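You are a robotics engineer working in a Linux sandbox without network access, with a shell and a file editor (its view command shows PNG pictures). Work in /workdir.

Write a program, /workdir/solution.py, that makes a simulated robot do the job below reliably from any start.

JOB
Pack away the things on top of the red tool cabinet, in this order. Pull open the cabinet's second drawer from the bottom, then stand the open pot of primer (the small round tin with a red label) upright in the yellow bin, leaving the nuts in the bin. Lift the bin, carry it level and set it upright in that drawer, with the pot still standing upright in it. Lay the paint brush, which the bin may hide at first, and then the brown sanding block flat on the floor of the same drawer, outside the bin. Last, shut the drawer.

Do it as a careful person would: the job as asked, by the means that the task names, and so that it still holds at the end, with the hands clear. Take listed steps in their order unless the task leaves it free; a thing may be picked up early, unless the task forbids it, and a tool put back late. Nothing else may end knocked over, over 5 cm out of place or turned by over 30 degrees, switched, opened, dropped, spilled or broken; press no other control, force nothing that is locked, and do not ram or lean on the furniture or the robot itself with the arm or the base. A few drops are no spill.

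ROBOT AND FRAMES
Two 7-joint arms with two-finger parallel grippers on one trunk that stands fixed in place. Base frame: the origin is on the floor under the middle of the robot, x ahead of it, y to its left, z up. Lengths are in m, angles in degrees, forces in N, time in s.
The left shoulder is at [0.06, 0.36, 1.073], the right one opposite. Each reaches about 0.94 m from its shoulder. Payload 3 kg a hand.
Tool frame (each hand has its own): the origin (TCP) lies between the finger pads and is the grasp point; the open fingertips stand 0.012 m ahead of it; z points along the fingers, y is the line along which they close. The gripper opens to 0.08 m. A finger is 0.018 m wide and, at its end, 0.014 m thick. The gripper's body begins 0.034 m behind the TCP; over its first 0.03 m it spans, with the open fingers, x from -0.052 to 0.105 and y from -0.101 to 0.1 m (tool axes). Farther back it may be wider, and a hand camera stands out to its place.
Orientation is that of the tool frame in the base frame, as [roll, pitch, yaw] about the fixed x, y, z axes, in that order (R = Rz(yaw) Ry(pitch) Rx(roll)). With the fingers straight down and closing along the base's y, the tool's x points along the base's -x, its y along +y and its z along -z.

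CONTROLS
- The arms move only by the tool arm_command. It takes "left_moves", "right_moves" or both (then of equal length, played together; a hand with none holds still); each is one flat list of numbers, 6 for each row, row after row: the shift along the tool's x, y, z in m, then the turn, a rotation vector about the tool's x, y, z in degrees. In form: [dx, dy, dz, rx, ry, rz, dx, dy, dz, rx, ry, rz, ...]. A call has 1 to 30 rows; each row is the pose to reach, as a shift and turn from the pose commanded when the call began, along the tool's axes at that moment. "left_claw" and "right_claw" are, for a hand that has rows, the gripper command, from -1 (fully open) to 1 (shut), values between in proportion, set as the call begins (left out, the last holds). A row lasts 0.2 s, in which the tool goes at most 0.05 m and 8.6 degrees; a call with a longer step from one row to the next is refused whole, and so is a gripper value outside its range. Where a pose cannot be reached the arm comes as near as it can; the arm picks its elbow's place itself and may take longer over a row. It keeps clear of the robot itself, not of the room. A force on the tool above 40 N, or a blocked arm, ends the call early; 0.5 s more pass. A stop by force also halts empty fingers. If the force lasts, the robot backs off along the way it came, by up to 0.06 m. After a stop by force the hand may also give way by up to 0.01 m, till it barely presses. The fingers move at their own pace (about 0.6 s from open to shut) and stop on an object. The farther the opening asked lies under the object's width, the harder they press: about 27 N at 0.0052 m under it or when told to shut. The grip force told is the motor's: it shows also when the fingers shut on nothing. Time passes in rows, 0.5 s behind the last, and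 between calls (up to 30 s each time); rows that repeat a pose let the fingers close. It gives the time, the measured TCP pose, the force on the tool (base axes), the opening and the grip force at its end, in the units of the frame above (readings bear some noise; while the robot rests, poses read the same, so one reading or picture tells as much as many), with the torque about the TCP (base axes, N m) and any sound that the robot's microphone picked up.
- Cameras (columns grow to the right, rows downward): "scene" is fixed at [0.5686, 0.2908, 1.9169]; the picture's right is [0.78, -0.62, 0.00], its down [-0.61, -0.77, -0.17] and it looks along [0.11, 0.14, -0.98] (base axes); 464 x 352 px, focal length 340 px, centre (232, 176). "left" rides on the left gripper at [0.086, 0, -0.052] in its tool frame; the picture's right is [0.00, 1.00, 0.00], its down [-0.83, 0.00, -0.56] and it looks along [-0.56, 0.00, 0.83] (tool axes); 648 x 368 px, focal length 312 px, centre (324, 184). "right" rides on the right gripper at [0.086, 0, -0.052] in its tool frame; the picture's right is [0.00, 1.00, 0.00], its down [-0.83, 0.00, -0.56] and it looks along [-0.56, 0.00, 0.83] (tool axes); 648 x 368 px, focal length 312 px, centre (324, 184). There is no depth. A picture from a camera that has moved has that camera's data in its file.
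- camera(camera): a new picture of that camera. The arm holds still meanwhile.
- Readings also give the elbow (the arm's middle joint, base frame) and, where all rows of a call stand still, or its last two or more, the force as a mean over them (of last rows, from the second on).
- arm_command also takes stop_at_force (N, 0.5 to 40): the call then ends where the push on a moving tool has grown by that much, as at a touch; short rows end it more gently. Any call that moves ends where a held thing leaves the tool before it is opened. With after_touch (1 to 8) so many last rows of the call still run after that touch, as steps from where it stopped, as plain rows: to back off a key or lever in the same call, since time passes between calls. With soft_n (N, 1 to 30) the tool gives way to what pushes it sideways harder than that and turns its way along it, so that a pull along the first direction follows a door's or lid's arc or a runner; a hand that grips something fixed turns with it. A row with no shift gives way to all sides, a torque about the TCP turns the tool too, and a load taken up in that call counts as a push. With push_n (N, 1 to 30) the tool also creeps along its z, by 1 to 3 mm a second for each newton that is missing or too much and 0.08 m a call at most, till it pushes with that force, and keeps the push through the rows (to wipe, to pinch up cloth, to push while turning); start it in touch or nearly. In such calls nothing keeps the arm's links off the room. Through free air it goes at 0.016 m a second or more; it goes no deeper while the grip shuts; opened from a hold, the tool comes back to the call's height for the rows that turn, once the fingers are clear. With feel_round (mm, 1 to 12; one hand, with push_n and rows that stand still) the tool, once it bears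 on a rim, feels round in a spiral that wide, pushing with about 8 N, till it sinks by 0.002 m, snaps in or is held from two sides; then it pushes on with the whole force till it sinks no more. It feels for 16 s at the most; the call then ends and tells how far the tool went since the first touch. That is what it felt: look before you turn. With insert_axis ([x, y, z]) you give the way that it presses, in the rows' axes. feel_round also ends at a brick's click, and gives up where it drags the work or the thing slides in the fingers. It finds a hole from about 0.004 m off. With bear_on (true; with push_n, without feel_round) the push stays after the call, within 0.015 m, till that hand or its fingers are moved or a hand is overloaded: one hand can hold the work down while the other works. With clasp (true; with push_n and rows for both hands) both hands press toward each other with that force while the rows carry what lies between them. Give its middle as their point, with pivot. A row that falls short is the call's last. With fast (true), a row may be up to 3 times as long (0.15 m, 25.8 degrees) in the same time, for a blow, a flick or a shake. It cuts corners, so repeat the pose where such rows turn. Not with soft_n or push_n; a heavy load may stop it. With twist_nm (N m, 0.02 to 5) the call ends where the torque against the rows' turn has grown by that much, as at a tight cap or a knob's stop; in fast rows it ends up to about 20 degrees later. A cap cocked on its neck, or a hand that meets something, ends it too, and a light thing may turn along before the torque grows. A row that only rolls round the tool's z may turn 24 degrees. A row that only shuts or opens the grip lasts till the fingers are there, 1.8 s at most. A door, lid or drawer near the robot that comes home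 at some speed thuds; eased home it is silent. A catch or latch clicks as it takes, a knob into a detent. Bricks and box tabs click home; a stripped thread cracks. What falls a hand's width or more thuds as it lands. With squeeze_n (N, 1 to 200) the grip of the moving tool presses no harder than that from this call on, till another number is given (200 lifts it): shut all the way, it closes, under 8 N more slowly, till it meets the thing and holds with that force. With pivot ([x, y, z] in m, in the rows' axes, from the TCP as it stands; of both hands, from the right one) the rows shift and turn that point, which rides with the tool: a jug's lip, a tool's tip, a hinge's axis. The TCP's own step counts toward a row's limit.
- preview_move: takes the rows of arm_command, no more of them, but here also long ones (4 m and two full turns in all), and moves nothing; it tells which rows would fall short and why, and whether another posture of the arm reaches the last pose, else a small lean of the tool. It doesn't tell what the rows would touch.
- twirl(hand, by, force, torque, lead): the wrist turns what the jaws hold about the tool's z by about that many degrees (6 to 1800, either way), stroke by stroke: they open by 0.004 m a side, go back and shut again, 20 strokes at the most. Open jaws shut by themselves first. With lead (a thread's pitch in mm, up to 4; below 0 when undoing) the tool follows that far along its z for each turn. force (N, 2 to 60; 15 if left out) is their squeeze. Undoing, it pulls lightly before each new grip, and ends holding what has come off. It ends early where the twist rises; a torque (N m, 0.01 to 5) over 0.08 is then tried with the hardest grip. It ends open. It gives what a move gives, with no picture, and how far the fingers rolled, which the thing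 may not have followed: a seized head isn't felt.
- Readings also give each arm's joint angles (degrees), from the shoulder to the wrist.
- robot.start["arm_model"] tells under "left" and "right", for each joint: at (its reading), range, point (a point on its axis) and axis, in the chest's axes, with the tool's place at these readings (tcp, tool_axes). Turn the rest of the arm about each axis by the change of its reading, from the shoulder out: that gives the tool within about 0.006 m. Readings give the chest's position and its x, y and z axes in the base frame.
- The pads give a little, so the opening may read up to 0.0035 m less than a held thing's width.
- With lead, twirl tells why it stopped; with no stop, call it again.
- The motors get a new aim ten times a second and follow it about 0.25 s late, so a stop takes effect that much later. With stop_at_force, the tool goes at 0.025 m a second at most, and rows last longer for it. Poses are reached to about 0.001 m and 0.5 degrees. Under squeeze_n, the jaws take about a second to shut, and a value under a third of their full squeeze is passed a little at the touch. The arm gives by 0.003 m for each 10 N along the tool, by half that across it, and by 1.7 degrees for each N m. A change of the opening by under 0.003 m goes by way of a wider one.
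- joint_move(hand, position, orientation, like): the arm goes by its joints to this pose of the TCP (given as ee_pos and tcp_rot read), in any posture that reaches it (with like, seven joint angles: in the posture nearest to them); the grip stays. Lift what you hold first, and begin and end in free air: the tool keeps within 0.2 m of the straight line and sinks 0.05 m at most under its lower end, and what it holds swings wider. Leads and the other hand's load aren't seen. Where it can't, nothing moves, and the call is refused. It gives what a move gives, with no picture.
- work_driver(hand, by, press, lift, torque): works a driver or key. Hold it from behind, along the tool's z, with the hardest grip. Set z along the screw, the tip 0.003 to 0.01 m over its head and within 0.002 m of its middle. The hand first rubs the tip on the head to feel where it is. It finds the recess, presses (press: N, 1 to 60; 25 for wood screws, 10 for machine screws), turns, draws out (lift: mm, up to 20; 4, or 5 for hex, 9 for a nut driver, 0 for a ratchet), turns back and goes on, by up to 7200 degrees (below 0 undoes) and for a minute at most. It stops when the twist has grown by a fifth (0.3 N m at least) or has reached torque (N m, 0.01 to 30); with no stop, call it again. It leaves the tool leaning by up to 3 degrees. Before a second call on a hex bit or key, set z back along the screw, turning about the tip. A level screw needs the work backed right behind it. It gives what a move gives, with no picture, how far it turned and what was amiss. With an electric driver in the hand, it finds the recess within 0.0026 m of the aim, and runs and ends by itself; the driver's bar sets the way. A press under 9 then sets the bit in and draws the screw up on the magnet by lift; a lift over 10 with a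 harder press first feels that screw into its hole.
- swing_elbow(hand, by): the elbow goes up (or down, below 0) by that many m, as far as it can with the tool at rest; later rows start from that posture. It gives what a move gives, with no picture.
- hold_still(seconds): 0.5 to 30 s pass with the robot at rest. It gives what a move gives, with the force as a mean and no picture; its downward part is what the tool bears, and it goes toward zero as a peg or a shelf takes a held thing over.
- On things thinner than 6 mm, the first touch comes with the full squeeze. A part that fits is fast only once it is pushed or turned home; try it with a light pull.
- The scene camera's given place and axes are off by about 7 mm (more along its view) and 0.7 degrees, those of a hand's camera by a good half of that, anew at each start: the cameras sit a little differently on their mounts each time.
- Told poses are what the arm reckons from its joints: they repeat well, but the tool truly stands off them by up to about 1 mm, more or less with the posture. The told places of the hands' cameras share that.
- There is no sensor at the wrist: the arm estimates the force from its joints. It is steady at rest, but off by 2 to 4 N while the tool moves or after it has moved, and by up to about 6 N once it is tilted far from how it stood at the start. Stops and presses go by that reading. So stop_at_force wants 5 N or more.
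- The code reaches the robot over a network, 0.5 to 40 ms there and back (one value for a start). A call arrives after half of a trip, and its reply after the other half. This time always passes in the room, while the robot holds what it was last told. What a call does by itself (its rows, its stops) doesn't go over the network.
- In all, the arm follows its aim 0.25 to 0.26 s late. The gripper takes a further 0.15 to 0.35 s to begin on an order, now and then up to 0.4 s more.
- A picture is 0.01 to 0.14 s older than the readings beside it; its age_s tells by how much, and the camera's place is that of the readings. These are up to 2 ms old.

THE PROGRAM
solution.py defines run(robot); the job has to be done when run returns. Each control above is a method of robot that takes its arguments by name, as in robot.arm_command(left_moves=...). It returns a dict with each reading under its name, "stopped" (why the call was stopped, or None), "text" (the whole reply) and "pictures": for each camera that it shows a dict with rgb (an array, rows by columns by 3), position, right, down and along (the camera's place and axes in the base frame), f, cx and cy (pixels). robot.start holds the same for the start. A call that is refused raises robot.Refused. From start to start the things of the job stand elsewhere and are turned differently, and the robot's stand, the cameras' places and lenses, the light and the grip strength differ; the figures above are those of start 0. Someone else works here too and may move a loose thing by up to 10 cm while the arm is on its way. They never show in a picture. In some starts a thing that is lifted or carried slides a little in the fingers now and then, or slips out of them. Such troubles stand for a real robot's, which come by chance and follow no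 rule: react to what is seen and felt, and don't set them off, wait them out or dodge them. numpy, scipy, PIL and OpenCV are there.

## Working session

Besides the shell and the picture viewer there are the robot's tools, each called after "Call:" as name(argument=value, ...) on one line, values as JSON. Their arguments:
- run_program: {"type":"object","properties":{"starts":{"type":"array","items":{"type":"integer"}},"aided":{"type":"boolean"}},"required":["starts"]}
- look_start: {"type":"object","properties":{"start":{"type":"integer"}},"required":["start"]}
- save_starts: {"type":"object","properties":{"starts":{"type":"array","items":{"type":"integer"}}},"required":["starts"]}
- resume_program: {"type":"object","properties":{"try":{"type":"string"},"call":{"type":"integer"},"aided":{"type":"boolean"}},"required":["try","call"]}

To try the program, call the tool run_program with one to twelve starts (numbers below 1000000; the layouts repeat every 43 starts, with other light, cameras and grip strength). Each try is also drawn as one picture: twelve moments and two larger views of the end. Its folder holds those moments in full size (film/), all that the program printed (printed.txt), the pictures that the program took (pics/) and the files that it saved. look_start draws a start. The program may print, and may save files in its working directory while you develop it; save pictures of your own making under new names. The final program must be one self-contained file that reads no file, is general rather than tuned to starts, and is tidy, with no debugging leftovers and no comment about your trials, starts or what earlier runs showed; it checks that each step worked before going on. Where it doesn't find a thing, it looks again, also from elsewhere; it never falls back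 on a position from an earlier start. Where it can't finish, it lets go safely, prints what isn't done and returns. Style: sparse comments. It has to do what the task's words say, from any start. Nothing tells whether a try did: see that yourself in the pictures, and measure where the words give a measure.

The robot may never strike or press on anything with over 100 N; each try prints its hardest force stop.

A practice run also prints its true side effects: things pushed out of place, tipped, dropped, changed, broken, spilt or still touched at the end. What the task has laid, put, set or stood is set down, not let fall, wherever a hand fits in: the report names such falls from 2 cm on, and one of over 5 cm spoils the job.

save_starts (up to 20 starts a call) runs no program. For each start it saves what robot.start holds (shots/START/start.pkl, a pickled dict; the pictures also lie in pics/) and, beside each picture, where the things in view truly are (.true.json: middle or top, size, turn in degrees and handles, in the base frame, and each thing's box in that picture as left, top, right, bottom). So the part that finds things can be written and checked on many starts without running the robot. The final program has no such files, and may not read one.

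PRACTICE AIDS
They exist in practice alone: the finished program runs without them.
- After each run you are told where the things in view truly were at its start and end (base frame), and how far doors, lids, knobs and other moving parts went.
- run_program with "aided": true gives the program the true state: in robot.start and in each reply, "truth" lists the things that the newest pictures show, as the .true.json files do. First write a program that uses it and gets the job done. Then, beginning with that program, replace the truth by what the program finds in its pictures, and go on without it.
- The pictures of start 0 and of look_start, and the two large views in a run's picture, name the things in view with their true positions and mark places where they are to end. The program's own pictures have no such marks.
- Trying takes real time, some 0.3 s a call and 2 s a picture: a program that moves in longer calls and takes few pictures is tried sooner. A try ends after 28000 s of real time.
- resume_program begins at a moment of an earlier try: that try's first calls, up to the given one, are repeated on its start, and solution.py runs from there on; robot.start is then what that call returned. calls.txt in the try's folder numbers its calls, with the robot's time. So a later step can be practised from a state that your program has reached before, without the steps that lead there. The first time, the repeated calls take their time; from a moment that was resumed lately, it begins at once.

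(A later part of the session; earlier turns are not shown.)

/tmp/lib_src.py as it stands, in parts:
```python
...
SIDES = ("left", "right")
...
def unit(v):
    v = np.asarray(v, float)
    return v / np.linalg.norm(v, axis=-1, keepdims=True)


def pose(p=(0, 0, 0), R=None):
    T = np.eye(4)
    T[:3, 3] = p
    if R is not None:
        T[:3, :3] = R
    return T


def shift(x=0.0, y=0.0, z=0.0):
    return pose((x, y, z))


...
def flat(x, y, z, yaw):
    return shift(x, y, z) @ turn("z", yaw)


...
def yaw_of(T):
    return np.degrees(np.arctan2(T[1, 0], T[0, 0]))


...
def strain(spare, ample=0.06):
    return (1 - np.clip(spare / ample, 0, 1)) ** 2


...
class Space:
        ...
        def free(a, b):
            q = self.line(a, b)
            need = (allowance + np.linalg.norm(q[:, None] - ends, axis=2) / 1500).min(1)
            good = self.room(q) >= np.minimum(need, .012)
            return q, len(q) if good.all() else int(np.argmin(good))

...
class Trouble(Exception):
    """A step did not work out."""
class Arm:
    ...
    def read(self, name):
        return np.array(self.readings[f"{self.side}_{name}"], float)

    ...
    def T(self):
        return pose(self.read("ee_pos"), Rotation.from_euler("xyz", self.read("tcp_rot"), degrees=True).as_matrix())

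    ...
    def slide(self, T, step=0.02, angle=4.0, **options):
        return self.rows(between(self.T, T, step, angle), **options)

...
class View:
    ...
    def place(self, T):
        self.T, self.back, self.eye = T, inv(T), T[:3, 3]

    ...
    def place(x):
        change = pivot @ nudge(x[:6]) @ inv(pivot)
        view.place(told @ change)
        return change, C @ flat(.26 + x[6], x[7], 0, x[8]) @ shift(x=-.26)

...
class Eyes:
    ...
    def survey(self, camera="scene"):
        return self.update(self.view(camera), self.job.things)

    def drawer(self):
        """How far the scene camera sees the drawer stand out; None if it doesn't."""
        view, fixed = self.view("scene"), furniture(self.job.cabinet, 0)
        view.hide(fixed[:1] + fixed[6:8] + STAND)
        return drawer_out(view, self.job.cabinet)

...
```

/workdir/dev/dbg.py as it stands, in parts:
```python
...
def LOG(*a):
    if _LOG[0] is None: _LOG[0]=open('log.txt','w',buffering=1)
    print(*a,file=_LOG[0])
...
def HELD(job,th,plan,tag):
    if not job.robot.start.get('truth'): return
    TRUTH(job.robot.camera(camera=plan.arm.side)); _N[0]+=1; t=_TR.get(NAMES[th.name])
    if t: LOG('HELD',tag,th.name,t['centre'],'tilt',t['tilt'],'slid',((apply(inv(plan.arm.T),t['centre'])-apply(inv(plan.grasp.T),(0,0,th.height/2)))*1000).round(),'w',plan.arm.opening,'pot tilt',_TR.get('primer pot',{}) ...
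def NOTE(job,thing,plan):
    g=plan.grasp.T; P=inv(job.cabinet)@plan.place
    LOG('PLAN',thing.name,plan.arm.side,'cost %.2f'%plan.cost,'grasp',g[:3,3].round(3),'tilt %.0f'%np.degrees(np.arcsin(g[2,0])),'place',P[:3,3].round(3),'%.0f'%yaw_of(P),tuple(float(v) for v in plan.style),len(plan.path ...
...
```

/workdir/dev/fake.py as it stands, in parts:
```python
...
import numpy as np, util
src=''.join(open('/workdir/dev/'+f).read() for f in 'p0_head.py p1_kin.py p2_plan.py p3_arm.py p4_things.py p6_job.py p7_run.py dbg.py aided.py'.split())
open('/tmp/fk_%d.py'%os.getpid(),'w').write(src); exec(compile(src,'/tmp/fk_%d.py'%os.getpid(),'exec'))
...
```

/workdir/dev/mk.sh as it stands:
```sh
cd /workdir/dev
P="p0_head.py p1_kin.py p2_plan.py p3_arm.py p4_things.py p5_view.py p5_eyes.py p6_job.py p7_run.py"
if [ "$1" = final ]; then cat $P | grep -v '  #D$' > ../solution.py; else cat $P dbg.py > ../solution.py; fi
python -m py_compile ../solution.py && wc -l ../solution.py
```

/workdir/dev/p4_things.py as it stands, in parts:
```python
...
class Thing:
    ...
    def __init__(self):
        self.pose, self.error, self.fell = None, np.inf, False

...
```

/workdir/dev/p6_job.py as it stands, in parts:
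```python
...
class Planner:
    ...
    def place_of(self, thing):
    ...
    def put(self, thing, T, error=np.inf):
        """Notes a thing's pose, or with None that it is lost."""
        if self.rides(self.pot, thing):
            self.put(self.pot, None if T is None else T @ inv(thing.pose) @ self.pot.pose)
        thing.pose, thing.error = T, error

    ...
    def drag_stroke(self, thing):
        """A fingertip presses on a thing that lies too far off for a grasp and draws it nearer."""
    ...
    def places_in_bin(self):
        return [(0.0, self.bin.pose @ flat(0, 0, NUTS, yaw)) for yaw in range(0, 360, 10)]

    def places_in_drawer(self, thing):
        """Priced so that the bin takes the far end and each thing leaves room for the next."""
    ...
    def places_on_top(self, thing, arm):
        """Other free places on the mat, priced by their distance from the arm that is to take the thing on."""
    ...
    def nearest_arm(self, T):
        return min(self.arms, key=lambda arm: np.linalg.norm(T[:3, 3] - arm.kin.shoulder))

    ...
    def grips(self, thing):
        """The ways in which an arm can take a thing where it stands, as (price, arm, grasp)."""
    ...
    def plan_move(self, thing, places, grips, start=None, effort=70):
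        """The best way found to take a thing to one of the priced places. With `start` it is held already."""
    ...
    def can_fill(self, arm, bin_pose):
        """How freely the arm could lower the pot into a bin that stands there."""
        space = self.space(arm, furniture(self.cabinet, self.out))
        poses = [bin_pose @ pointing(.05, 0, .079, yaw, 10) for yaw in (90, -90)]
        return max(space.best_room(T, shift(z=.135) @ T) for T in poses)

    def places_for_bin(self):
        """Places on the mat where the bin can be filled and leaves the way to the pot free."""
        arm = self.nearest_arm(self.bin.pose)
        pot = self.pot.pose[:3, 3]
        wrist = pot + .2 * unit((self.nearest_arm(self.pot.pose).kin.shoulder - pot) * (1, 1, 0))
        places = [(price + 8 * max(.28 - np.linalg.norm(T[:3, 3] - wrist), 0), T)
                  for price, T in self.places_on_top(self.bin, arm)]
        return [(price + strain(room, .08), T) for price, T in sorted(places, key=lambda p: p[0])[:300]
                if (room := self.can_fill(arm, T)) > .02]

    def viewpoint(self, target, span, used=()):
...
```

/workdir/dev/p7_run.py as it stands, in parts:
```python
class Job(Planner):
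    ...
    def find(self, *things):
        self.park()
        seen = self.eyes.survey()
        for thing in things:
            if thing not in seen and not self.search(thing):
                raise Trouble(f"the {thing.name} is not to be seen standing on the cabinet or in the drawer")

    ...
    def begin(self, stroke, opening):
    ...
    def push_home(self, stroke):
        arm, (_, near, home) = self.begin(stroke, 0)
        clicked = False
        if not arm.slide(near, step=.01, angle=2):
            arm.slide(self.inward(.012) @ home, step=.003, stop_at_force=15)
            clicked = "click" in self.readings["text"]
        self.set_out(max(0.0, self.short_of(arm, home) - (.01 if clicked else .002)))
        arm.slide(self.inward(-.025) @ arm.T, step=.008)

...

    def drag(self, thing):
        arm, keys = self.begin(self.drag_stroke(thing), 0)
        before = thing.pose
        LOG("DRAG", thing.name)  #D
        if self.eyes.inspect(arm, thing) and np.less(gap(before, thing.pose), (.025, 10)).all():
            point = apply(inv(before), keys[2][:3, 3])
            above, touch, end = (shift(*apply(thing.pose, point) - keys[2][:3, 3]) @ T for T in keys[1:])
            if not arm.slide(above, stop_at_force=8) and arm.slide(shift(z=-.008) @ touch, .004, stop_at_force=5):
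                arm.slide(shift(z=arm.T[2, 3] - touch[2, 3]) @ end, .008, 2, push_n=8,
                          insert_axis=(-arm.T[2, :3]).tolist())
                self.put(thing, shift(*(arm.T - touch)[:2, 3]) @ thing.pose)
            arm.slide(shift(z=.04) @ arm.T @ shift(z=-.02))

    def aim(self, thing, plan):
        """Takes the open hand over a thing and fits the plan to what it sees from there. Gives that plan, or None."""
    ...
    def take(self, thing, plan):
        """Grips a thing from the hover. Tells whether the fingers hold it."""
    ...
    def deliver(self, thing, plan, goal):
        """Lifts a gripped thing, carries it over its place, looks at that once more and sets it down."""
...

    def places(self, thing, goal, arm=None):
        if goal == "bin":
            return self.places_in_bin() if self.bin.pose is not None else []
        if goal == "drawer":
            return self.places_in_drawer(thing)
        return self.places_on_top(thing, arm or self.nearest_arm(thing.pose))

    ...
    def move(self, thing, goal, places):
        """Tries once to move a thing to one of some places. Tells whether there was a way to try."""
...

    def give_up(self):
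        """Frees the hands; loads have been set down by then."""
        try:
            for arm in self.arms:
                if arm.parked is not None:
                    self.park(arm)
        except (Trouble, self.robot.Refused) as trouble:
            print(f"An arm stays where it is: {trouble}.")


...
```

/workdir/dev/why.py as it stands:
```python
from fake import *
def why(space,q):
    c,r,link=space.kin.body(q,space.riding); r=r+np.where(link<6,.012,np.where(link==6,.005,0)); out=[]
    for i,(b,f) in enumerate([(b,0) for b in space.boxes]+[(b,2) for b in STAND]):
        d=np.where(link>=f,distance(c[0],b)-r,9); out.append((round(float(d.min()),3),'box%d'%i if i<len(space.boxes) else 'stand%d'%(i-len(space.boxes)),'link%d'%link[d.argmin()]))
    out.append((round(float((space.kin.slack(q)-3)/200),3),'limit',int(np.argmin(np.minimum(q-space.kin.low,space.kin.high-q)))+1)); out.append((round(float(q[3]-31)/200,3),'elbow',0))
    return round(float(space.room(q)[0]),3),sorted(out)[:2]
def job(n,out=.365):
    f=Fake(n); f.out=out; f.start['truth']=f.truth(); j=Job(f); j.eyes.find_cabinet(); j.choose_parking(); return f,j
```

```bash
cd /workdir; ls runs | tail -12; ls shots/35 shots/35/pics; grep -E "PLAN|FAILED|DRAG|Stopped" runs/027_start6/log.txt; cat runs/027_start6/printed.txt
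```

```text
020_start14
021_start14
022_start14
023_start14
024_start14
025_start14
026_start0
026_start8
027_start14
027_start23
027_start36
027_start6
shots/35:
pics
start.pkl

shots/35/pics:
000_left.json
000_left.png
000_left.true.json
000_right.json
000_right.png
000_right.true.json
000_scene.json
000_scene.png
000_scene.true.json
PLAN pot left cost 1.87 grasp [0.043 0.025 0.057] tilt 22 place [0.149 0.001 0.973] 40 (0.16, 0.1, 0.0, 0.0) 26 cpu 32
PLAN bin left cost 0.61 grasp [0.    0.07  0.102] tilt -0 place [-0.164 -0.19   0.366] 0 (0.04, 0.02, 0.0, 0.0) 44 cpu 39
Stopped: no arm can make the stroke. Not done: lay the brush in the drawer, lay the sanding block in the drawer, shut the drawer.
```

```bash
cd /workdir/dev; cat > k1.py <<'E'
from why import *
for n in (29,42,35):
    f,j=job(n); j.out=.365; j.eyes.survey()
    print(n,[ (a.side,round(j.can_fill(a,j.bin.pose),3)) for a in j.arms], j.bin.pose[:3,3], yaw_of(j.bin.pose))
    j.pot.pose=flat(*j.pot.pose[:3,3],yaw_of(j.bin.pose))
    g=j.grips(j.pot); print([(s,sum(1 for x in g if x[1].side==s), min([x[0] for x in g if x[1].side==s],default=None)) for s in SIDES])
    for eff in (70,300):
        t=time.time(); p=j.plan_move(j.pot,j.places(j.pot,'bin'),g,effort=eff); print(eff,p and (p.cost,p.arm.side,p.grasp.T[:3,3]),time.time()-t)
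    pl=j.places_for_bin(); print(len(pl)); p=j.plan_move(j.bin,pl,j.grips(j.bin)); print(p and (p.cost,p.arm.side,p.place[:3,3],yaw_of(p.place)))
E
python k1.py
```

```text
29 [('left', -1.0), ('right', np.float64(0.01))] [ 0.796 -0.048  0.96 ] 179.0
[('left', 0, None), ('right', 318, np.float64(0.08178873667697166))]
70 None 1.267094612121582
300 None 1.2831146717071533
77
(np.float64(1.2753763026712313), 'right', array([ 0.758, -0.08 ,  0.96 ]), np.float64(179.0))
42 [('left', np.float64(0.08)), ('right', -1.0)] [0.71 0.05 0.96] 90.0
[('left', 0, None), ('right', 187, np.float64(0.08178873667697166))]
70 None 0.5440506935119629
300 None 0.5355854034423828
25
(np.float64(1.3774920191521274), 'left', array([0.758, 0.02 , 0.96 ]), np.float64(105.00000000000001))
35 [('left', np.float64(0.08)), ('right', -1.0)] [0.731 0.039 0.96 ] 69.0
[('left', 0, None), ('right', 130, np.float64(0.08178873667697166))]
70 None 0.33382558822631836
300 None 0.34567856788635254
45
(np.float64(0.9517279101581783), 'left', array([0.728, 0.05 , 0.96 ]), np.float64(99.0))
```

Call:
look_start(start=6)

```text
clock: 0.0
left_ee_pos: [0.4938, 0.2947, 1.2043]
left_tcp_rot: [-180.0, 0.0, 180.0]
left_ft_force: [0.0, 0.0, 0.0]
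left_ft_torque: [0.0, 0.0, 0.0]
left_grip_width: 0.0801
left_finger_force: 0.0
left_joint angles: [3.7, -22.0, 4.1, 121.9, 1.5, 80.0, 7.2]
left_elbow: [0.018, 0.3569, 1.397]
right_ee_pos: [0.5579, -0.0493, 1.2541]
right_tcp_rot: [-180.0, 0.0, -179.9]
right_ft_force: [0.0, 0.0, 0.0]
right_ft_torque: [0.0, 0.0, 0.0]
right_grip_width: 0.0801
right_finger_force: 0.0
right_joint angles: [28.0, 5.9, 4.2, 84.1, -0.4, 90.0, 32.2]
right_elbow: [0.1579, -0.301, 1.3791]
chest position: [-0.0001, 0.0001, 1.073]
chest axes: [[1.0, 0.0004, 0.0], [-0.0004, 1.0, 0.0], [0.0, 0.0, 1.0]]
pictures: runs/028_start6/pics/000_scene.png, runs/028_start6/pics/000_right.png, runs/028_start6/pics/000_left.png
```

```bash
cd /workdir/dev; python - <<'E'
import cv2,numpy as np
ims=[cv2.resize(cv2.imread(f'/workdir/shots/{n}/pics/000_scene.png'),None,fx=1.4,fy=1.4,interpolation=cv2.INTER_CUBIC) for n in (6,35,41,42)]
cv2.imwrite('v.png',np.vstack([np.hstack(ims[:2]),np.hstack(ims[2:])]))
E
```

```text
(no output)
```

View /workdir/dev/v.png

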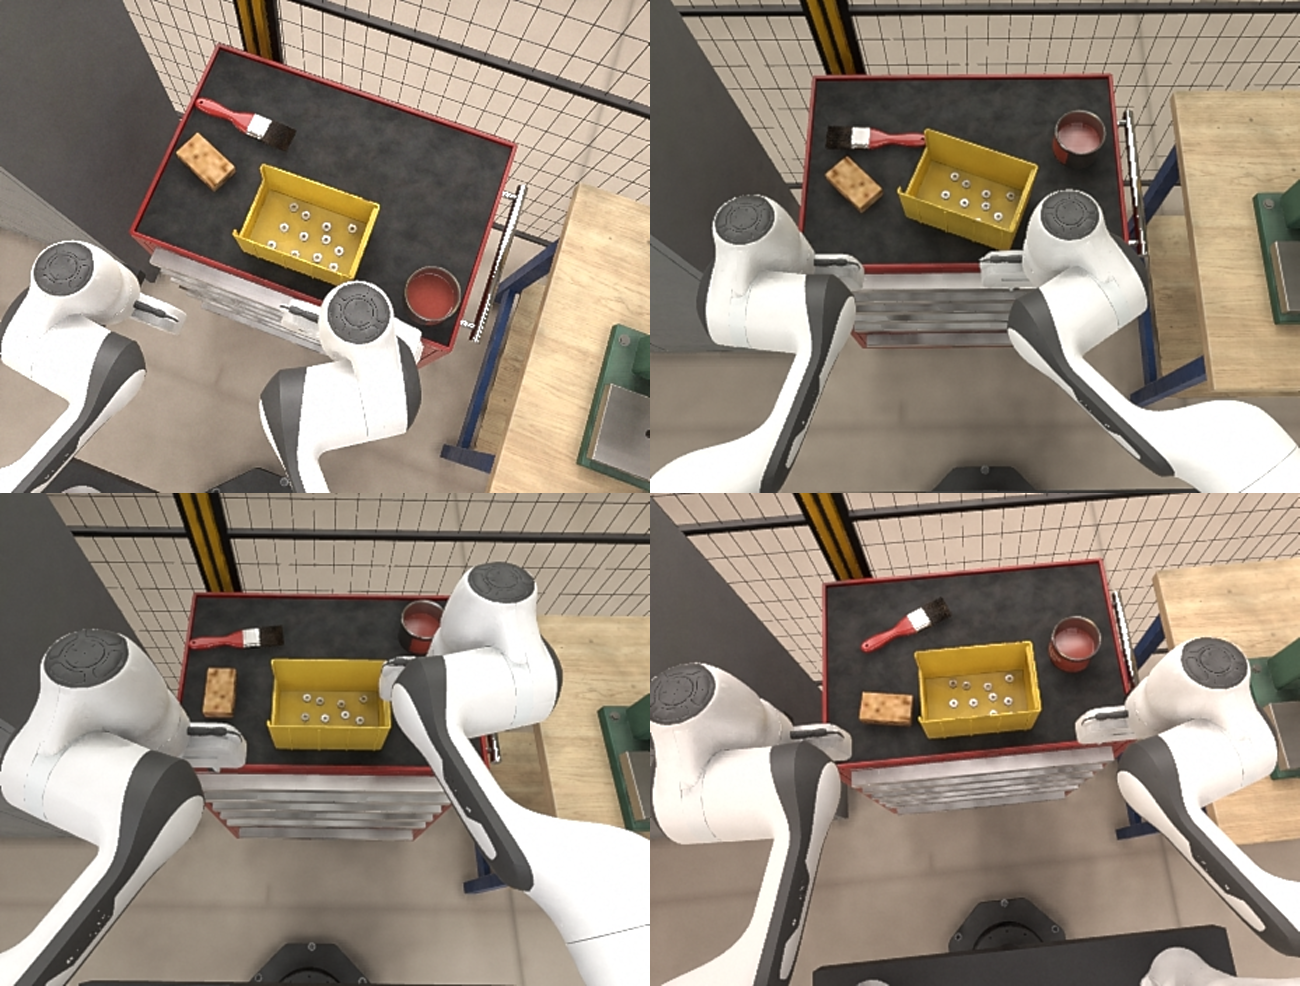

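```bash
cd /workdir; grep -n -E "PLAN brush" runs/027_start14/log.txt; awk '/PLAN brush/{c++} c>=1' runs/027_start14/log.txt | grep -v " joint " | sed -E 's/ q\[[^]]*\]//' | cut -c1-210 | head -90
```

```text
204:PLAN brush left cost 1.97 grasp [-0.075  0.     0.013] tilt -0 place [-0.164  0.17   0.366] 0 (0.04, 0.02, -360.0, 0.0) 57 cpu 74
252:PLAN brush left cost 0.94 grasp [0.035 0.    0.015] tilt 12 place [-0.164  0.19   0.366] -150 (0.04, 0.02, 0.0, 0.0) 48 cpu 103
PLAN brush left cost 1.97 grasp [-0.075  0.     0.013] tilt -0 place [-0.164  0.17   0.366] 0 (0.04, 0.02, -360.0, 0.0) 57 cpu 74
  #201 336.9 l arm_c moves=4 claw=-1.0 p[0.218, 0.268, 1.2] F[-0.5, 0.5, 0.6] T[-0.16, 0.01, 0.03] w0.08 0.1 
SEE #212 s pot+ n0.97/0.74/0.14 2mm 0d | bin+ n0.84/0.55 4mm 0d | brush+ n0.99/0.68 2mm -0d | block- n0.89/0.01 2mm -1d
SEE #213 l brush+ n0.97/0.67 0mm 1d
  #214 353.7 l arm_c moves=4 claw=-0.62 p[0.782, 0.524, 1.063] F[0.0, 0.5, 0.2] T[0.0, -0.06, 0.04] w0.065 0.2 
  #215 355.4 l arm_c moves=2 stop_at_force=8 p[0.779, 0.524, 1.033] F[0.7, 0.5, 1.2] T[-0.05, 0.19, -0.04] w0.065 0.0 
  #216 358.3 l arm_c moves=4 stop_at_force=8 p[0.779, 0.526, 0.974] F[-0.6, -0.1, 0.3] T[0.02, -0.13, 0.02] w0.065 0.1 
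  #217 360.0 l arm_c moves=4 claw=1.0 p[0.779, 0.526, 0.974] F[-0.4, 0.3, 0.4] T[-0.04, -0.07, -0.01] w0.0302 36.1 
  #218 361.4 l arm_c moves=4 p[0.78, 0.525, 0.992] F[0.6, 0.4, -0.6] T[-0.07, 0.07, -0.06] w0.0 28.2 
HELD lifted brush [0.836, 0.475, 0.968] tilt 0 slid [ 0. -1. 20.] w 0.0 pot tilt 0
  #220 363.5 l arm_c moves=4 claw=-0.38 p[0.78, 0.525, 0.992] F[-0.1, 0.8, -0.4] T[-0.09, -0.04, -0.03] w0.0547 0.1 
  #221 364.8 l arm_c moves=4 p[0.781, 0.524, 1.053] F[0.7, -0.2, -0.4] T[-0.06, 0.02, 0.08] w0.0547 0.1 
SEE #230 s pot+ n0.97/0.74/0.14 2mm 0d | bin+ n0.84/0.55 4mm 0d | brush+ n0.98/0.77 8mm 0d | block+ n1.00/0.90 2mm -1d
  #231 381.9 l arm_c moves=4 claw=1.0 p[0.219, 0.268, 1.2] F[-1.4, 0.7, 0.4] T[-0.1, -0.21, -0.03] w0.0 28.3 
DRAG brush
SEE #237 l brush+ n0.97/0.91 3mm -0d
  #238 391.3 l arm_c moves=3 stop_at_force=8 p[0.863, 0.452, 1.002] F[-0.3, 0.7, 1.2] T[-0.03, -0.02, -0.02] w0.0 27.5 
  #239 392.8 l arm_c moves=5 stop_at_force=5 p[0.863, 0.452, 0.991] F[-1.0, -0.1, 1.2] T[0.08, -0.02, 0.11] w0.0 27.7 STOP row 5: touch
  #240 397.3 l arm_c moves=20 push_n=8 insert_axis=[-0.34  0.    0.94] p[0.73, 0.368, 0.99] F[1.2, 0.6, 6.2] T[0.28, 0.04, 0.06] w0.0 27.7 
  #241 398.4 l arm_c moves=3 p[0.726, 0.368, 1.046] F[-0.1, 0.2, -0.3] T[0.01, 0.02, 0.08] w0.0 28.0 
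SEE #246 s pot+ n0.97/0.74/0.14 2mm 0d | bin+ n0.84/0.55 4mm 0d | brush+ n0.99/0.82 6mm 1d | block+ n0.99/0.89 2mm -1d
PLAN brush left cost 0.94 grasp [0.035 0.    0.015] tilt 12 place [-0.164  0.19   0.366] -150 (0.04, 0.02, 0.0, 0.0) 48 cpu 103
  #247 429.5 l arm_c moves=4 claw=-1.0 p[0.219, 0.269, 1.2] F[-0.7, 1.0, 0.5] T[0.09, -0.17, -0.07] w0.0798 0.0 
SEE #252 s pot+ n0.97/0.74/0.14 2mm 0d | bin+ n0.84/0.54 4mm 0d | brush- n0.00/0.00 6mm 1d | block- n0.67/0.01 2mm -1d
SEE #253 l brush+ n0.99/0.36 1mm 0d
  #254 438.5 l arm_c moves=2 stop_at_force=8 p[0.735, 0.355, 1.041] F[-0.1, -0.4, 0.7] T[0.1, 0.0, -0.14] w0.0798 0.0 
  #255 441.7 l arm_c moves=4 stop_at_force=8 p[0.726, 0.365, 0.974] F[-0.1, -0.2, 1.2] T[0.15, 0.11, 0.05] w0.0798 0.1 
  #256 443.6 l arm_c moves=4 claw=1.0 p[0.726, 0.365, 0.974] F[0.2, -0.5, 0.9] T[0.18, 0.08, 0.03] w0.0504 36.0 
  #257 445.1 l arm_c moves=5 p[0.726, 0.365, 0.995] F[0.1, 0.5, 0.4] T[-0.04, 0.05, -0.03] w0.0504 35.9 
HELD lifted brush [0.7, 0.39, 0.989] tilt 0 slid [ 1. -0. -0.] w 0.0504 pot tilt 0
  #259 448.2 l arm_c moves=12 p[0.579, 0.284, 1.014] F[1.2, 1.2, 0.2] T[-0.1, 0.27, 0.05] w0.0504 36.0 
  #260 451.2 l arm_c moves=12 p[0.427, 0.191, 1.014] F[1.2, 1.0, -0.6] T[-0.18, 0.13, 0.06] w0.0504 36.3 
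  #261 454.1 l arm_c moves=12 p[0.322, 0.131, 0.958] F[0.0, 0.5, 0.1] T[-0.18, 0.05, -0.07] w0.0504 35.9 
  #262 457.1 l arm_c moves=12 p[0.318, 0.13, 0.79] F[-0.5, 0.9, 0.4] T[-0.1, -0.03, 0.12] w0.0504 36.1 
  #263 460.0 l arm_c moves=12 p[0.314, 0.132, 0.623] F[0.3, -0.2, 1.0] T[0.02, 0.06, 0.04] w0.0504 36.4 
HELD advance brush [0.319, 0.172, 0.374] tilt 0 slid [-39.  -4. 211.] w 0.0 pot tilt 0
  #266 463.9 l arm_c moves=4 claw=-0.88 p[0.312, 0.132, 0.595] F[-1.6, 2.0, 0.0] T[-0.12, -0.17, -0.11] w0.075 0.1 
  #267 465.0 l arm_c moves=3 p[0.309, 0.12, 0.654] F[0.0, 0.6, -0.9] T[-0.05, 0.08, 0.06] w0.075 0.0 
SEE #273 s pot+ n0.97/0.74/0.14 2mm 0d | bin+ n0.84/0.53 4mm 0d | brush+ n0.99/0.81 8mm 2d | block+ n1.00/0.90 2mm -1d
SEE #274 s pot+ n0.98/0.74/0.14 2mm 0d | bin+ n0.85/0.54 4mm 0d | brush+ n0.99/0.81 8mm 3d | block+ n1.00/0.89 2mm -1d
PLAN sanding block left cost 0.92 grasp [0.    0.    0.015] tilt -0 place [-0.164  0.05   0.366] 90 (0.04, 0.02, 0.0, 0.0) 50 cpu 124
  #275 492.6 l arm_c moves=4 claw=-1.0 p[0.219, 0.269, 1.2] F[0.6, -0.7, 0.5] T[0.14, 0.1, -0.07] w0.08 0.0 
SEE #280 s pot+ n0.97/0.74/0.14 2mm 0d | bin+ n0.84/0.53 4mm 0d | brush+ n0.99/0.81 8mm 3d | block+ n0.99/0.78 2mm -1d
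SEE #281 l block+ n0.99/0.96 0mm -0d
  #282 501.4 l arm_c moves=2 stop_at_force=8 p[0.643, 0.591, 1.036] F[-1.8, 1.0, 0.9] T[-0.07, -0.17, 0.04] w0.08 0.1 
  #283 504.3 l arm_c moves=4 stop_at_force=8 p[0.642, 0.592, 0.974] F[-1.2, 0.7, 0.8] T[-0.1, -0.06, 0.02] w0.08 0.1 
  #284 506.1 l arm_c moves=4 claw=1.0 p[0.642, 0.592, 0.974] F[-1.5, 0.8, 0.9] T[-0.16, -0.12, -0.04] w0.0615 36.2 
  #285 507.6 l arm_c moves=5 p[0.642, 0.591, 0.996] F[0.7, -0.2, -1.0] T[-0.04, 0.11, 0.06] w0.0615 36.1 
HELD lifted sanding block [0.642, 0.591, 0.996] tilt 0 slid [-0. -0. -0.] w 0.0615 pot tilt 0
  #287 509.9 l arm_c moves=8 p[0.592, 0.503, 1.015] F[0.0, 1.4, 1.3] T[-0.2, 0.08, 0.06] w0.0615 36.3 
  #291 517.1 l arm_c moves=12 p[0.494, 0.257, 1.015] F[-0.6, -0.2, -0.6] T[0.09, 0.06, 0.06] w0.0615 35.5 
  #292 520.0 l arm_c moves=12 p[0.432, 0.093, 1.015] F[0.8, 0.2, 0.1] T[0.0, 0.12, 0.02] w0.0615 36.3 
  #293 523.0 l arm_c moves=12 p[0.421, 0.066, 0.875] F[-0.9, 0.8, -0.6] T[-0.05, -0.08, -0.06] w0.0615 36.0 
  #294 525.9 l arm_c moves=12 p[0.419, 0.068, 0.707] F[0.4, 0.6, -0.1] T[-0.06, -0.03, -0.12] w0.0615 36.1 
  #295 528.0 l arm_c moves=8 p[0.421, 0.066, 0.595] F[-0.5, 0.4, 0.5] T[-0.1, -0.06, -0.06] w0.0615 36.4 
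HELD advance sanding block [0.42, 0.067, 0.596] tilt 0 slid [ 1.  0. -1.] w 0.0615 pot tilt 0
SEE #297 s pot+ n0.98/0.74/0.13 2mm 0d | bin+ n0.84/0.53 4mm 0d | brush+ n0.96/0.22 8mm 3d
SEE #298 l pot-  2mm 0d | bin-  4mm 0d | brush-  8mm 3d
  #299 531.1 l arm_c moves=11 p[0.42, 0.067, 0.595] F[0.7, -0.7, -0.9] T[0.01, 0.16, -0.04] w0.0 27.6 STOP row 1: the held thing left the tool
HELD advance sanding block [0.419, 0.068, 0.381] tilt 0 slid [  1.  -0. 214.] w 0.0 pot tilt 0
  #301 533.2 l arm_c moves=4 claw=-1.0 p[0.421, 0.067, 0.595] F[0.5, -1.3, -1.3] T[0.12, 0.15, -0.02] w0.08 0.1 
  #302 534.3 l arm_c moves=3 p[0.42, 0.067, 0.655] F[-0.2, -0.4, -0.6] T[-0.07, 0.03, -0.03] w0.08 0.1 
SEE #308 s pot+ n0.97/0.74/0.14 2mm 0d | bin+ n0.85/0.55 4mm 0d | brush+ n0.98/0.83 6mm -2d | block+ n0.92/0.82 5mm 1d
PLAN sanding block left cost 0.87 grasp [0.    0.    0.026] tilt -0 place [-0.164  0.03   0.366] 90 (0.04, 0.02, 0.0, 0.0) 12 cpu 130
  #309 544.2 l arm_c moves=4 claw=-1.0 p[0.219, 0.269, 1.2] F[0.6, -0.3, -0.8] T[0.1, 0.02, -0.07] w0.08 0.0 
SEE #317 s pot+ n0.97/0.74/0.14 2mm 0d | bin+ n0.85/0.53 4mm 0d | brush+ n0.97/0.18 6mm -2d | block- n0.71/0.03 5mm 1d
SEE #318 l block+ n0.99/0.94 1mm 0d
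  #319 557.2 l arm_c moves=2 stop_at_force=8 p[0.417, 0.068, 0.452] F[0.5, -0.2, 0.3] T[0.02, 0.16, 0.01] w0.08 0.1 
  #320 560.1 l arm_c moves=4 stop_at_force=8 p[0.419, 0.068, 0.392] F[0.0, 0.8, 0.8] T[-0.15, -0.02, 0.18] w0.08 0.0 
  #321 561.9 l arm_c moves=4 claw=1.0 p[0.419, 0.068, 0.392] F[0.2, 0.9, 0.9] T[-0.13, 0.0, 0.2] w0.0613 35.6 
  #322 563.4 l arm_c moves=5 p[0.418, 0.068, 0.412] F[0.3, 1.1, -0.6] T[-0.07, -0.06, -0.1] w0.0613 36.0 
HELD lifted sanding block [0.418, 0.068, 0.401] tilt 1 slid [-0.  0. -0.] w 0.0613 pot tilt 0
  #324 565.2 l arm_c moves=6 p[0.435, 0.053, 0.431] F[-0.2, 0.4, -0.2] T[-0.14, -0.13, -0.05] w0.0613 35.7 
HELD advance sanding block [0.435, 0.053, 0.421] tilt 0 slid [-0.  0. -1.] w 0.0613 pot tilt 0
SEE #326 s pot+ n0.97/0.74/0.14 2mm 0d | bin+ n0.84/0.54 4mm 0d | brush- n0.98/0.15 6mm -2d
SEE #327 l pot-  2mm 0d | bin-  4mm 0d | brush-  6mm -2d
  #328 568.3 l arm_c moves=2 p[0.434, 0.053, 0.423] F[0.0, -0.3, 0.0] T[0.08, -0.08, 0.04] w0.0613 36.2 
HELD advance sanding block [0.433, 0.053, 0.412] tilt 0 slid [-1.  0. -0.] w 0.0613 pot tilt 0
  #330 570.6 l arm_c moves=9 stop_at_force=5.45 p[0.434, 0.053, 0.392] F[0.7, 0.1, 3.7] T[0.0, 0.1, 0.01] w0.0613 36.3 STOP row 8: touch
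HELD down sanding block [0.434, 0.053, 0.381] tilt 0 slid [-0.  0. -0.] w 0.0613 pot tilt 0
  #332 572.3 l arm_c moves=4 claw=-1.0 p[0.434, 0.053, 0.392] F[0.9, -0.7, 0.0] T[0.11, 0.22, 0.08] w0.08 0.1 
  #333 573.4 l arm_c moves=3 p[0.434, 0.053, 0.452] F[-0.7, -0.3, -0.3] T[-0.09, 0.0, 0.01] w0.08 0.1 
SEE #341 s pot+ n0.97/0.74/0.14 2mm 0d | bin+ n0.84/0.53 4mm 0d | brush+ n0.99/0.81 8mm 2d | block+ n0.93/0.79 0mm 0d
SEE #342 s pot+ n0.97/0.74/0.14 2mm 0d | bin+ n0.84/0.53 4mm 0d | brush+ n0.99/0.81 8mm 2d | block+ n0.93/0.79 0mm 0d
  #343 588.1 r arm_c moves=4 claw=1.0 p[0.243, -0.36, 1.199] F[-0.5, -0.2, -0.1] T[0.0, -0.01, -0.12] w0.0 27.3 
  #351 603.9 r arm_c moves=30 p[0.634, -0.074, 0.543] F[-1.6, -3.0, -0.8] T[0.27, -0.26, -0.01] w0.0 27.3 
  #352 605.8 r arm_c moves=7 p[0.683, -0.023, 0.542] F[-0.2, -2.2, -0.1] T[0.11, -0.26, 0.02] w0.0 27.7 
  #353 608.3 r arm_c moves=13 stop_at_force=15 p[0.701, -0.006, 0.541] F[0.9, -0.2, -0.4] T[0.2, -0.16, 0.07] w0.0045 0.0 STOP row 10: the force on the tool passed its limit at 40 N (the readings are from after
  #354 609.7 r arm_c moves=4 p[0.683, -0.023, 0.542] F[2.8, 0.7, -0.7] T[0.26, -0.41, 0.14] w0.0 0.1 
OUT belief 0.000 seen None true -0.0
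```

```bash
cd /workdir; awk '/DRAG/{c++} c>=10' runs/027_start23/log.txt | grep -v " joint " | sed -E 's/ q\[[^]]*\]//' | cut -c1-210 | head -50; ls runs/027_start23 | grep -v pkl; cat runs/027_start23/printed.txt; grep -B3 -A3 "passed its limit" runs/027_start14/log.txt | cut -c1-330; tail -12 runs/027_start14/calls.txt | cut -c1-250
```

```text
DRAG brush
SEE #308 r brush+ n0.95/0.94 2mm 1d
  #309 497.5 r arm_c moves=3 stop_at_force=8 p[0.928, -0.187, 1.004] F[0.0, -0.2, -2.4] T[-0.09, -0.13, -0.06] w0.0 23.0 
  #310 499.2 r arm_c moves=6 stop_at_force=5 p[0.928, -0.186, 0.988] F[-0.9, -1.0, 4.4] T[0.06, -0.2, 0.21] w0.0 22.6 
  #311 500.5 r arm_c moves=3 p[0.917, -0.187, 1.04] F[0.5, 0.4, -2.3] T[-0.04, -0.11, 0.01] w0.0 22.8 
SEE #318 s pot+ n0.73/0.30/0.18 14mm 0d | bin+ n0.76/0.61 6mm -0d | brush+ n0.98/0.76 2mm 1d | block+ n0.99/0.87 4mm 1d
  #319 513.2 r arm_c moves=4 claw=1.0 p[0.238, -0.407, 1.2] F[0.1, -0.2, 0.8] T[-0.08, -0.11, 0.06] w0.0 23.0 
DRAG brush
SEE #325 r brush+ n0.96/0.95 2mm 1d
  #326 524.4 r arm_c moves=3 stop_at_force=8 p[0.926, -0.189, 1.004] F[-0.4, -0.1, -3.5] T[-0.03, -0.11, -0.04] w0.0 23.3 
  #327 526.7 r arm_c moves=6 stop_at_force=5 p[0.926, -0.189, 0.988] F[-0.5, -1.5, -2.3] T[0.01, -0.34, 0.03] w0.0 22.7 STOP row 6: touch
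  #328 531.2 r arm_c moves=20 push_n=8 insert_axis=[-0.58  0.    0.82] p[0.805, -0.281, 0.987] F[0.6, 0.8, 5.3] T[0.06, 0.1, 0.1] w0.0 22.8 
  #329 532.3 r arm_c moves=3 p[0.802, -0.282, 1.042] F[0.5, -0.7, -3.0] T[0.03, 0.03, 0.01] w0.0 23.0 
SEE #335 s pot+ n0.73/0.31/0.19 13mm 0d | bin+ n0.76/0.62 6mm -0d | brush+ n0.99/0.77 6mm -2d | block+ n0.99/0.85 4mm 1d
PLAN brush right cost 1.06 grasp [0.035 0.    0.015] tilt -12 place [-0.165  0.17   0.366] 180 (0.04, 0.02, 0.0, 0.0) 48 cpu 98
  #336 566.6 r arm_c moves=4 claw=-1.0 p[0.237, -0.407, 1.199] F[1.1, 1.4, 0.6] T[-0.27, 0.22, 0.11] w0.0797 0.0 
SEE #342 s pot-  [0.408, -0.441, 0.379]50 | bin-  6mm -0d | brush+ n0.99/0.38 6mm -2d | block+ n0.99/0.87 4mm 1d
SEE #343 r brush+ n0.94/0.28 3mm -0d
  #344 577.2 r arm_c moves=2 stop_at_force=8 p[0.818, -0.188, 1.041] F[-0.4, 0.0, 0.0] T[0.0, -0.18, -0.04] w0.0797 0.1 
  #345 580.5 r arm_c moves=4 stop_at_force=8 p[0.821, -0.175, 0.975] F[-0.4, -1.1, -0.1] T[0.13, 0.01, 0.02] w0.0797 0.1 
  #346 582.4 r arm_c moves=4 claw=1.0 p[0.821, -0.174, 0.974] F[0.2, -0.2, -0.7] T[0.02, 0.14, 0.19] w0.0502 32.9 
  #347 583.9 r arm_c moves=5 p[0.821, -0.175, 0.995] F[0.2, -0.2, -1.1] T[0.03, 0.07, 0.08] w0.0502 33.4 
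HELD lifted brush [0.813, -0.211, 0.989] tilt 0 slid [ 2. -0. -0.] w 0.0502 pot tilt 0
  #349 585.9 r arm_c moves=12 p[0.75, -0.162, 1.014] F[-1.3, -0.5, -1.1] T[0.04, -0.17, 0.04] w0.0 20.8 STOP row 7: the held thing left the tool
HELD advance brush [0.803, -0.214, 0.968] tilt 0 slid [ 19. -58.  36.] w 0.0 pot tilt 0
  #351 588.0 r arm_c moves=4 claw=-0.88 p[0.751, -0.162, 1.015] F[-0.6, 0.2, -1.7] T[-0.13, -0.16, 0.16] w0.0753 0.0 
  #352 589.4 r arm_c moves=4 p[0.75, -0.174, 1.073] F[-2.2, -0.6, 0.8] T[-0.08, -0.25, 0.06] w0.0753 0.2 
calls.txt
film
film.png
log.txt
pics
printed.txt
solution.py
Stopped: the brush did not get into the drawer. Not done: lay the brush in the drawer, lay the sanding block in the drawer, shut the drawer.
  #350 597.4 r joint dq 0.3 p[0.423, -0.285, 0.549] F[2.2, 0.1, 0.2] T[0.02, -0.05, 0.1] w0.0 27.7 q[-3, 63, 1, 131, 141, 58, -13] 
  #351 603.9 r arm_c moves=30 p[0.634, -0.074, 0.543] F[-1.6, -3.0, -0.8] T[0.27, -0.26, -0.01] w0.0 27.3 q[8, 80, 13, 88, 146, 50, -4] 
  #352 605.8 r arm_c moves=7 p[0.683, -0.023, 0.542] F[-0.2, -2.2, -0.1] T[0.11, -0.26, 0.02] w0.0 27.7 q[12, 88, 14, 70, 145, 46, 0] 
  #353 608.3 r arm_c moves=13 stop_at_force=15 p[0.701, -0.006, 0.541] F[0.9, -0.2, -0.4] T[0.2, -0.16, 0.07] w0.0045 0.0 q[15, 92, 14, 62, 144, 42, 3] STOP row 10: the force on the tool passed its limit at 40 N (the readings are from after the stop) heard: click
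  #354 609.7 r arm_c moves=4 p[0.683, -0.023, 0.542] F[2.8, 0.7, -0.7] T[0.26, -0.41, 0.14] w0.0 0.1 q[12, 88, 15, 70, 145, 46, 0] 
  #355 611.1 r joint dq 0.4 p[0.72, -0.048, 0.61] F[0.8, 0.9, -1.3] T[0.11, -0.12, -0.24] w0.0 0.0 q[8, 79, 14, 77, 140, 49, 1] 
  #356 612.0 r joint dq 0.6 p[0.745, -0.08, 0.678] F[0.8, -0.8, -0.6] T[0.15, -0.22, 0.15] w0.0 0.0 q[3, 70, 15, 84, 134, 50, 1] 
354 609.7 s arm_command
355 611.1 s joint_move
356 612.0 s joint_move
357 613.2 s joint_move
358 614.2 s joint_move
359 615.3 s joint_move
360 616.3 s joint_move
361 617.6 s joint_move
362 619.2 s joint_move
363 620.5 s joint_move
364 621.9 s joint_move
365 621.9 s camera
```

```bash
cd /workdir/dev; mkdir -p old/v5; cp p*.py old/v5/; python - <<'E'
import re
def sub(f,a,b):
    s=open(f).read(); assert s.count(a)==1,(f,a,s.count(a)); open(f,'w').write(s.replace(a,b))
sub('p4_things.py','self.pose, self.error, self.fell = None, np.inf, False','self.pose, self.error, self.fell, self.detours = None, np.inf, False, 0')
sub('p6_job.py','''    def places_for_bin(self):
        """Places on the mat where the bin can be filled and leaves the way to the pot free."""
        arm = self.nearest_arm(self.bin.pose)
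        pot = self.pot.pose[:3, 3]
        wrist = pot + .2 * unit((self.nearest_arm(self.pot.pose).kin.shoulder - pot) * (1, 1, 0))
        places = [(price + 8 * max(.28 - np.linalg.norm(T[:3, 3] - wrist), 0), T)
                  for price, T in self.places_on_top(self.bin, arm)]
        return [(price + strain(room, .08), T) for price, T in sorted(places, key=lambda p: p[0])[:300]
                if (room := self.can_fill(arm, T)) > .02]
''','''    def out_of_the_way(self, places, thing, ample):
        """The places, made dearer where they lie between a thing and its nearest arm."""
        p = thing.pose[:3, 3]
        wrist = p + .6 * ample * unit((self.nearest_arm(thing.pose).kin.shoulder - p) * (1, 1, 0))
        return [(price + 8 * max(ample - np.linalg.norm(T[:3, 3] - wrist), 0), T) for price, T in places]

    def places_for_bin(self, arm):
        """Places on the mat where an arm can fill the bin."""
        places = sorted(self.out_of_the_way(self.places_on_top(self.bin, arm), self.pot, .28), key=lambda p: p[0])
        return [(price + strain(room, .08), T) for price, T in places[:300] if (room := self.can_fill(arm, T)) > .02]

    def places(self, thing, goal, arm=None):
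        if goal == "bin":
            return self.places_in_bin() if self.bin.pose is not None else []
        if goal == "drawer":
            return self.places_in_drawer(thing)
        return self.places_on_top(thing, arm or self.nearest_arm(thing.pose))

    def plan_for(self, thing, goal):
        return self.plan_move(thing, self.places(thing, goal), self.grips(thing))

    def detours(self, thing, goal):
        """Things whose move on the mat may open the way for a thing, each with places for it."""
        if goal == "bin":
            for arm in self.arms:
                yield self.bin, self.places_for_bin(arm)
                if arm is self.nearest_arm(thing.pose) or self.can_fill(arm, self.bin.pose) > 0:
                    yield thing, self.places_on_top(thing, arm)
        elif thing is self.brush and self.place_of(self.block) == "top":
            yield self.block, self.out_of_the_way(self.places(self.block, "top"), thing, .22)
        else:
            yield thing, self.places(thing, "top")

    def plan_detour(self, thing, goal):
        """The thing to move on the mat first, with its plan, such that the way to the goal is best after it."""
        found = []
        for other, places in self.detours(thing, goal):
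            plan = self.plan_move(other, places, self.grips(other))
            if plan:
                before = other.pose, other.error
                self.put(other, plan.place)
                after = self.plan_for(thing, goal)
                self.put(other, *before)
                found.append((plan.cost + (after.cost if after else 10) + 3 * other.detours, other, plan))
        return min(found, key=lambda f: f[0])[1:] if found else None
''')
s=open('p7_run.py').read()
a=s.index('    def places(self, thing, goal, arm=None):'); b=s.index('    def give_up(self):')
s=s[:a]+'''    def move(self, thing, plan, goal):
        NOTE(self, thing, plan)  #D
        try:
            aimed = self.aim(thing, plan)
        except Trouble:
            aimed = None
        if aimed and self.take(thing, aimed):
            self.deliver(thing, aimed, goal)
            thing.detours += goal == "top"
        else:
            LOG("FAILED", "aim" if not aimed else "take")  #D
            self.failed.append(plan.path[plan.taken])

    def bring(self, thing, goal):
        """Moves a thing to the bin or the drawer. One that fell there is taken up again and set down properly."""
        needed = (self.bin, self.pot) if thing in (self.bin, self.pot) else (thing,)
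        for _ in range(16):
            self.find(*needed)
            if thing is self.bin and self.place_of(self.pot) != "bin":
                raise Trouble("the pot no longer stands in the bin")
            there, fell, thing.fell = self.place_of(thing) == goal, thing.fell, False
            if there and not fell:
                return
            if plan := self.plan_for(thing, goal):
                self.move(thing, plan, goal)
            elif there:
                return
            elif stroke := self.drag_stroke(thing):
                self.drag(thing, stroke)
            elif detour := self.plan_detour(thing, goal):
                self.move(*detour, "top")
            else:
                raise Trouble(f"no arm can move the {thing.name}")
        raise Trouble(f"the {thing.name} did not get into the {goal}")

'''+s[b:]
open('p7_run.py','w').write(s)
sub('p7_run.py','''    def drag(self, thing):
        arm, keys = self.begin(self.drag_stroke(thing), 0)''','''    def drag(self, thing, stroke):
        arm, keys = self.begin(stroke, 0)''')
sub('p7_run.py','''            if not arm.slide(above, stop_at_force=8) and arm.slide(shift(z=-.008) @ touch, .004, stop_at_force=5):
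''','''            if not arm.slide(above, stop_at_force=8):
                arm.slide(shift(z=-.008) @ touch, .004, stop_at_force=5)
''')
sub('p7_run.py','step=.003, stop_at_force=15)','step=.0015, stop_at_force=15)')
E
cd ..; grep -h -E "stop_at_force=15" runs/02[5-7]*/log.txt | cut -c1-260; cd dev; time python fake.py 29 42 35 41 6 21
```

```text
  #271 453.6 l arm_c moves=13 stop_at_force=15 p[0.561, 0.273, 0.548] F[-2.2, 1.2, -1.3] T[-0.16, -0.54, -0.17] w0.0 20.8 q[15, 67, 4, 107, -112, 48, -190] STOP row 12: touch heard: click
  #275 450.3 r arm_c moves=14 stop_at_force=15 p[0.49, -0.101, 0.549] F[-2.9, -1.1, 1.1] T[0.01, -0.07, -0.01] w0.0 23.3 q[51, 66, -11, 111, -139, 38, -172] STOP row 12: touch heard: click
  #353 608.3 r arm_c moves=13 stop_at_force=15 p[0.701, -0.006, 0.541] F[0.9, -0.2, -0.4] T[0.2, -0.16, 0.07] w0.0045 0.0 q[15, 92, 14, 62, 144, 42, 3] STOP row 10: the force on the tool passed its limit at 40 N (the readings are from after the stop) heard: cl
  #324 563.6 l arm_c moves=14 stop_at_force=15 p[0.541, 0.152, 0.548] F[-0.1, 1.0, 0.4] T[0.07, 0.11, -0.14] w0.0 23.0 q[38, 66, -8, 108, -148, 39, -176] STOP row 13: touch heard: click
29: ok calls 282 clock 364 cpu 58 room 0.005 plans 5 drags 0 short 0 outs ['0.160', '0.369', '0.220', '0.000'] replans 0 failed 0 depth ['0.103', '0.057', '0.103'] end 0.000
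42: ok calls 288 clock 371 cpu 58 room 0.005 plans 5 drags 0 short 0 outs ['0.160', '0.369', '0.220', '0.000'] replans 0 failed 0 depth ['0.056', '0.057', '0.102'] end 0.000
35: ok calls 360 clock 460 cpu 120 room -0.009 plans 7 drags 1 short 0 outs ['0.160', '0.369', '0.220', '0.000'] replans 0 failed 0 depth ['0.056', '0.102', '0.057', '0.102'] end 0.000
41: ok calls 310 clock 398 cpu 38 room 0.005 plans 5 drags 1 short 0 outs ['0.160', '0.369', '0.220', '0.000'] replans 0 failed 0 depth ['0.057', '0.102'] end 0.000
6: ok calls 291 clock 376 cpu 53 room 0.008 plans 5 drags 2 short 0 outs ['0.160', '0.369', '0.000'] replans 0 failed 0 depth ['0.057', '0.102'] end 0.000
21: ok calls 256 clock 341 cpu 37 room 0.005 plans 4 drags 1 short 0 outs ['0.160', '0.369', '0.000'] replans 0 failed 0 depth ['0.057', '0.102'] end 0.000
real	3m9.921s
user	6m3.378s
sys	0m2.252s
```

```bash
cd /workdir/dev; bash mk.sh; (nohup python fake.py > /tmp/fake_all.txt 2>&1 &); cat > ev.sh <<'E'
# usage: ev.sh RUNPREFIX : notable events per try
for d in /workdir/runs/$1_start*; do echo "== $d $(cut -c1-110 $d/printed.txt | tail -1) clock $(tail -1 $d/calls.txt | cut -d' ' -f2)"; grep -E "passed its limit|WRONG|LOST|SEARCH|FAILED|REPLAN|REFUSED|left the tool|DRAG|^PLAN|blocked|short|^HELD.* w 0.0 |^HELD.*tilt ([7-9]|[1-9][0-9])" $d/log.txt | sed -E 's/ T\[[^]]*\]//; s/ q\[[^]]*\]//; s/^PLAN ([a-z ]*) (left|right) cost ([0-9.]*) .*place \[ *([-0-9.]*) +([-0-9.]*) +([-0-9.]*) *\].*/P \1 \2 \3 \4 \5 \6/' | cut -c1-${2:-170} | awk '/^(P |DRAG)/{printf "%s; ",$0; n=1; next} {if(n)print ""; n=0; print} END{if(n)print ""}'; done
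E
```

```text
1935 ../solution.py
```

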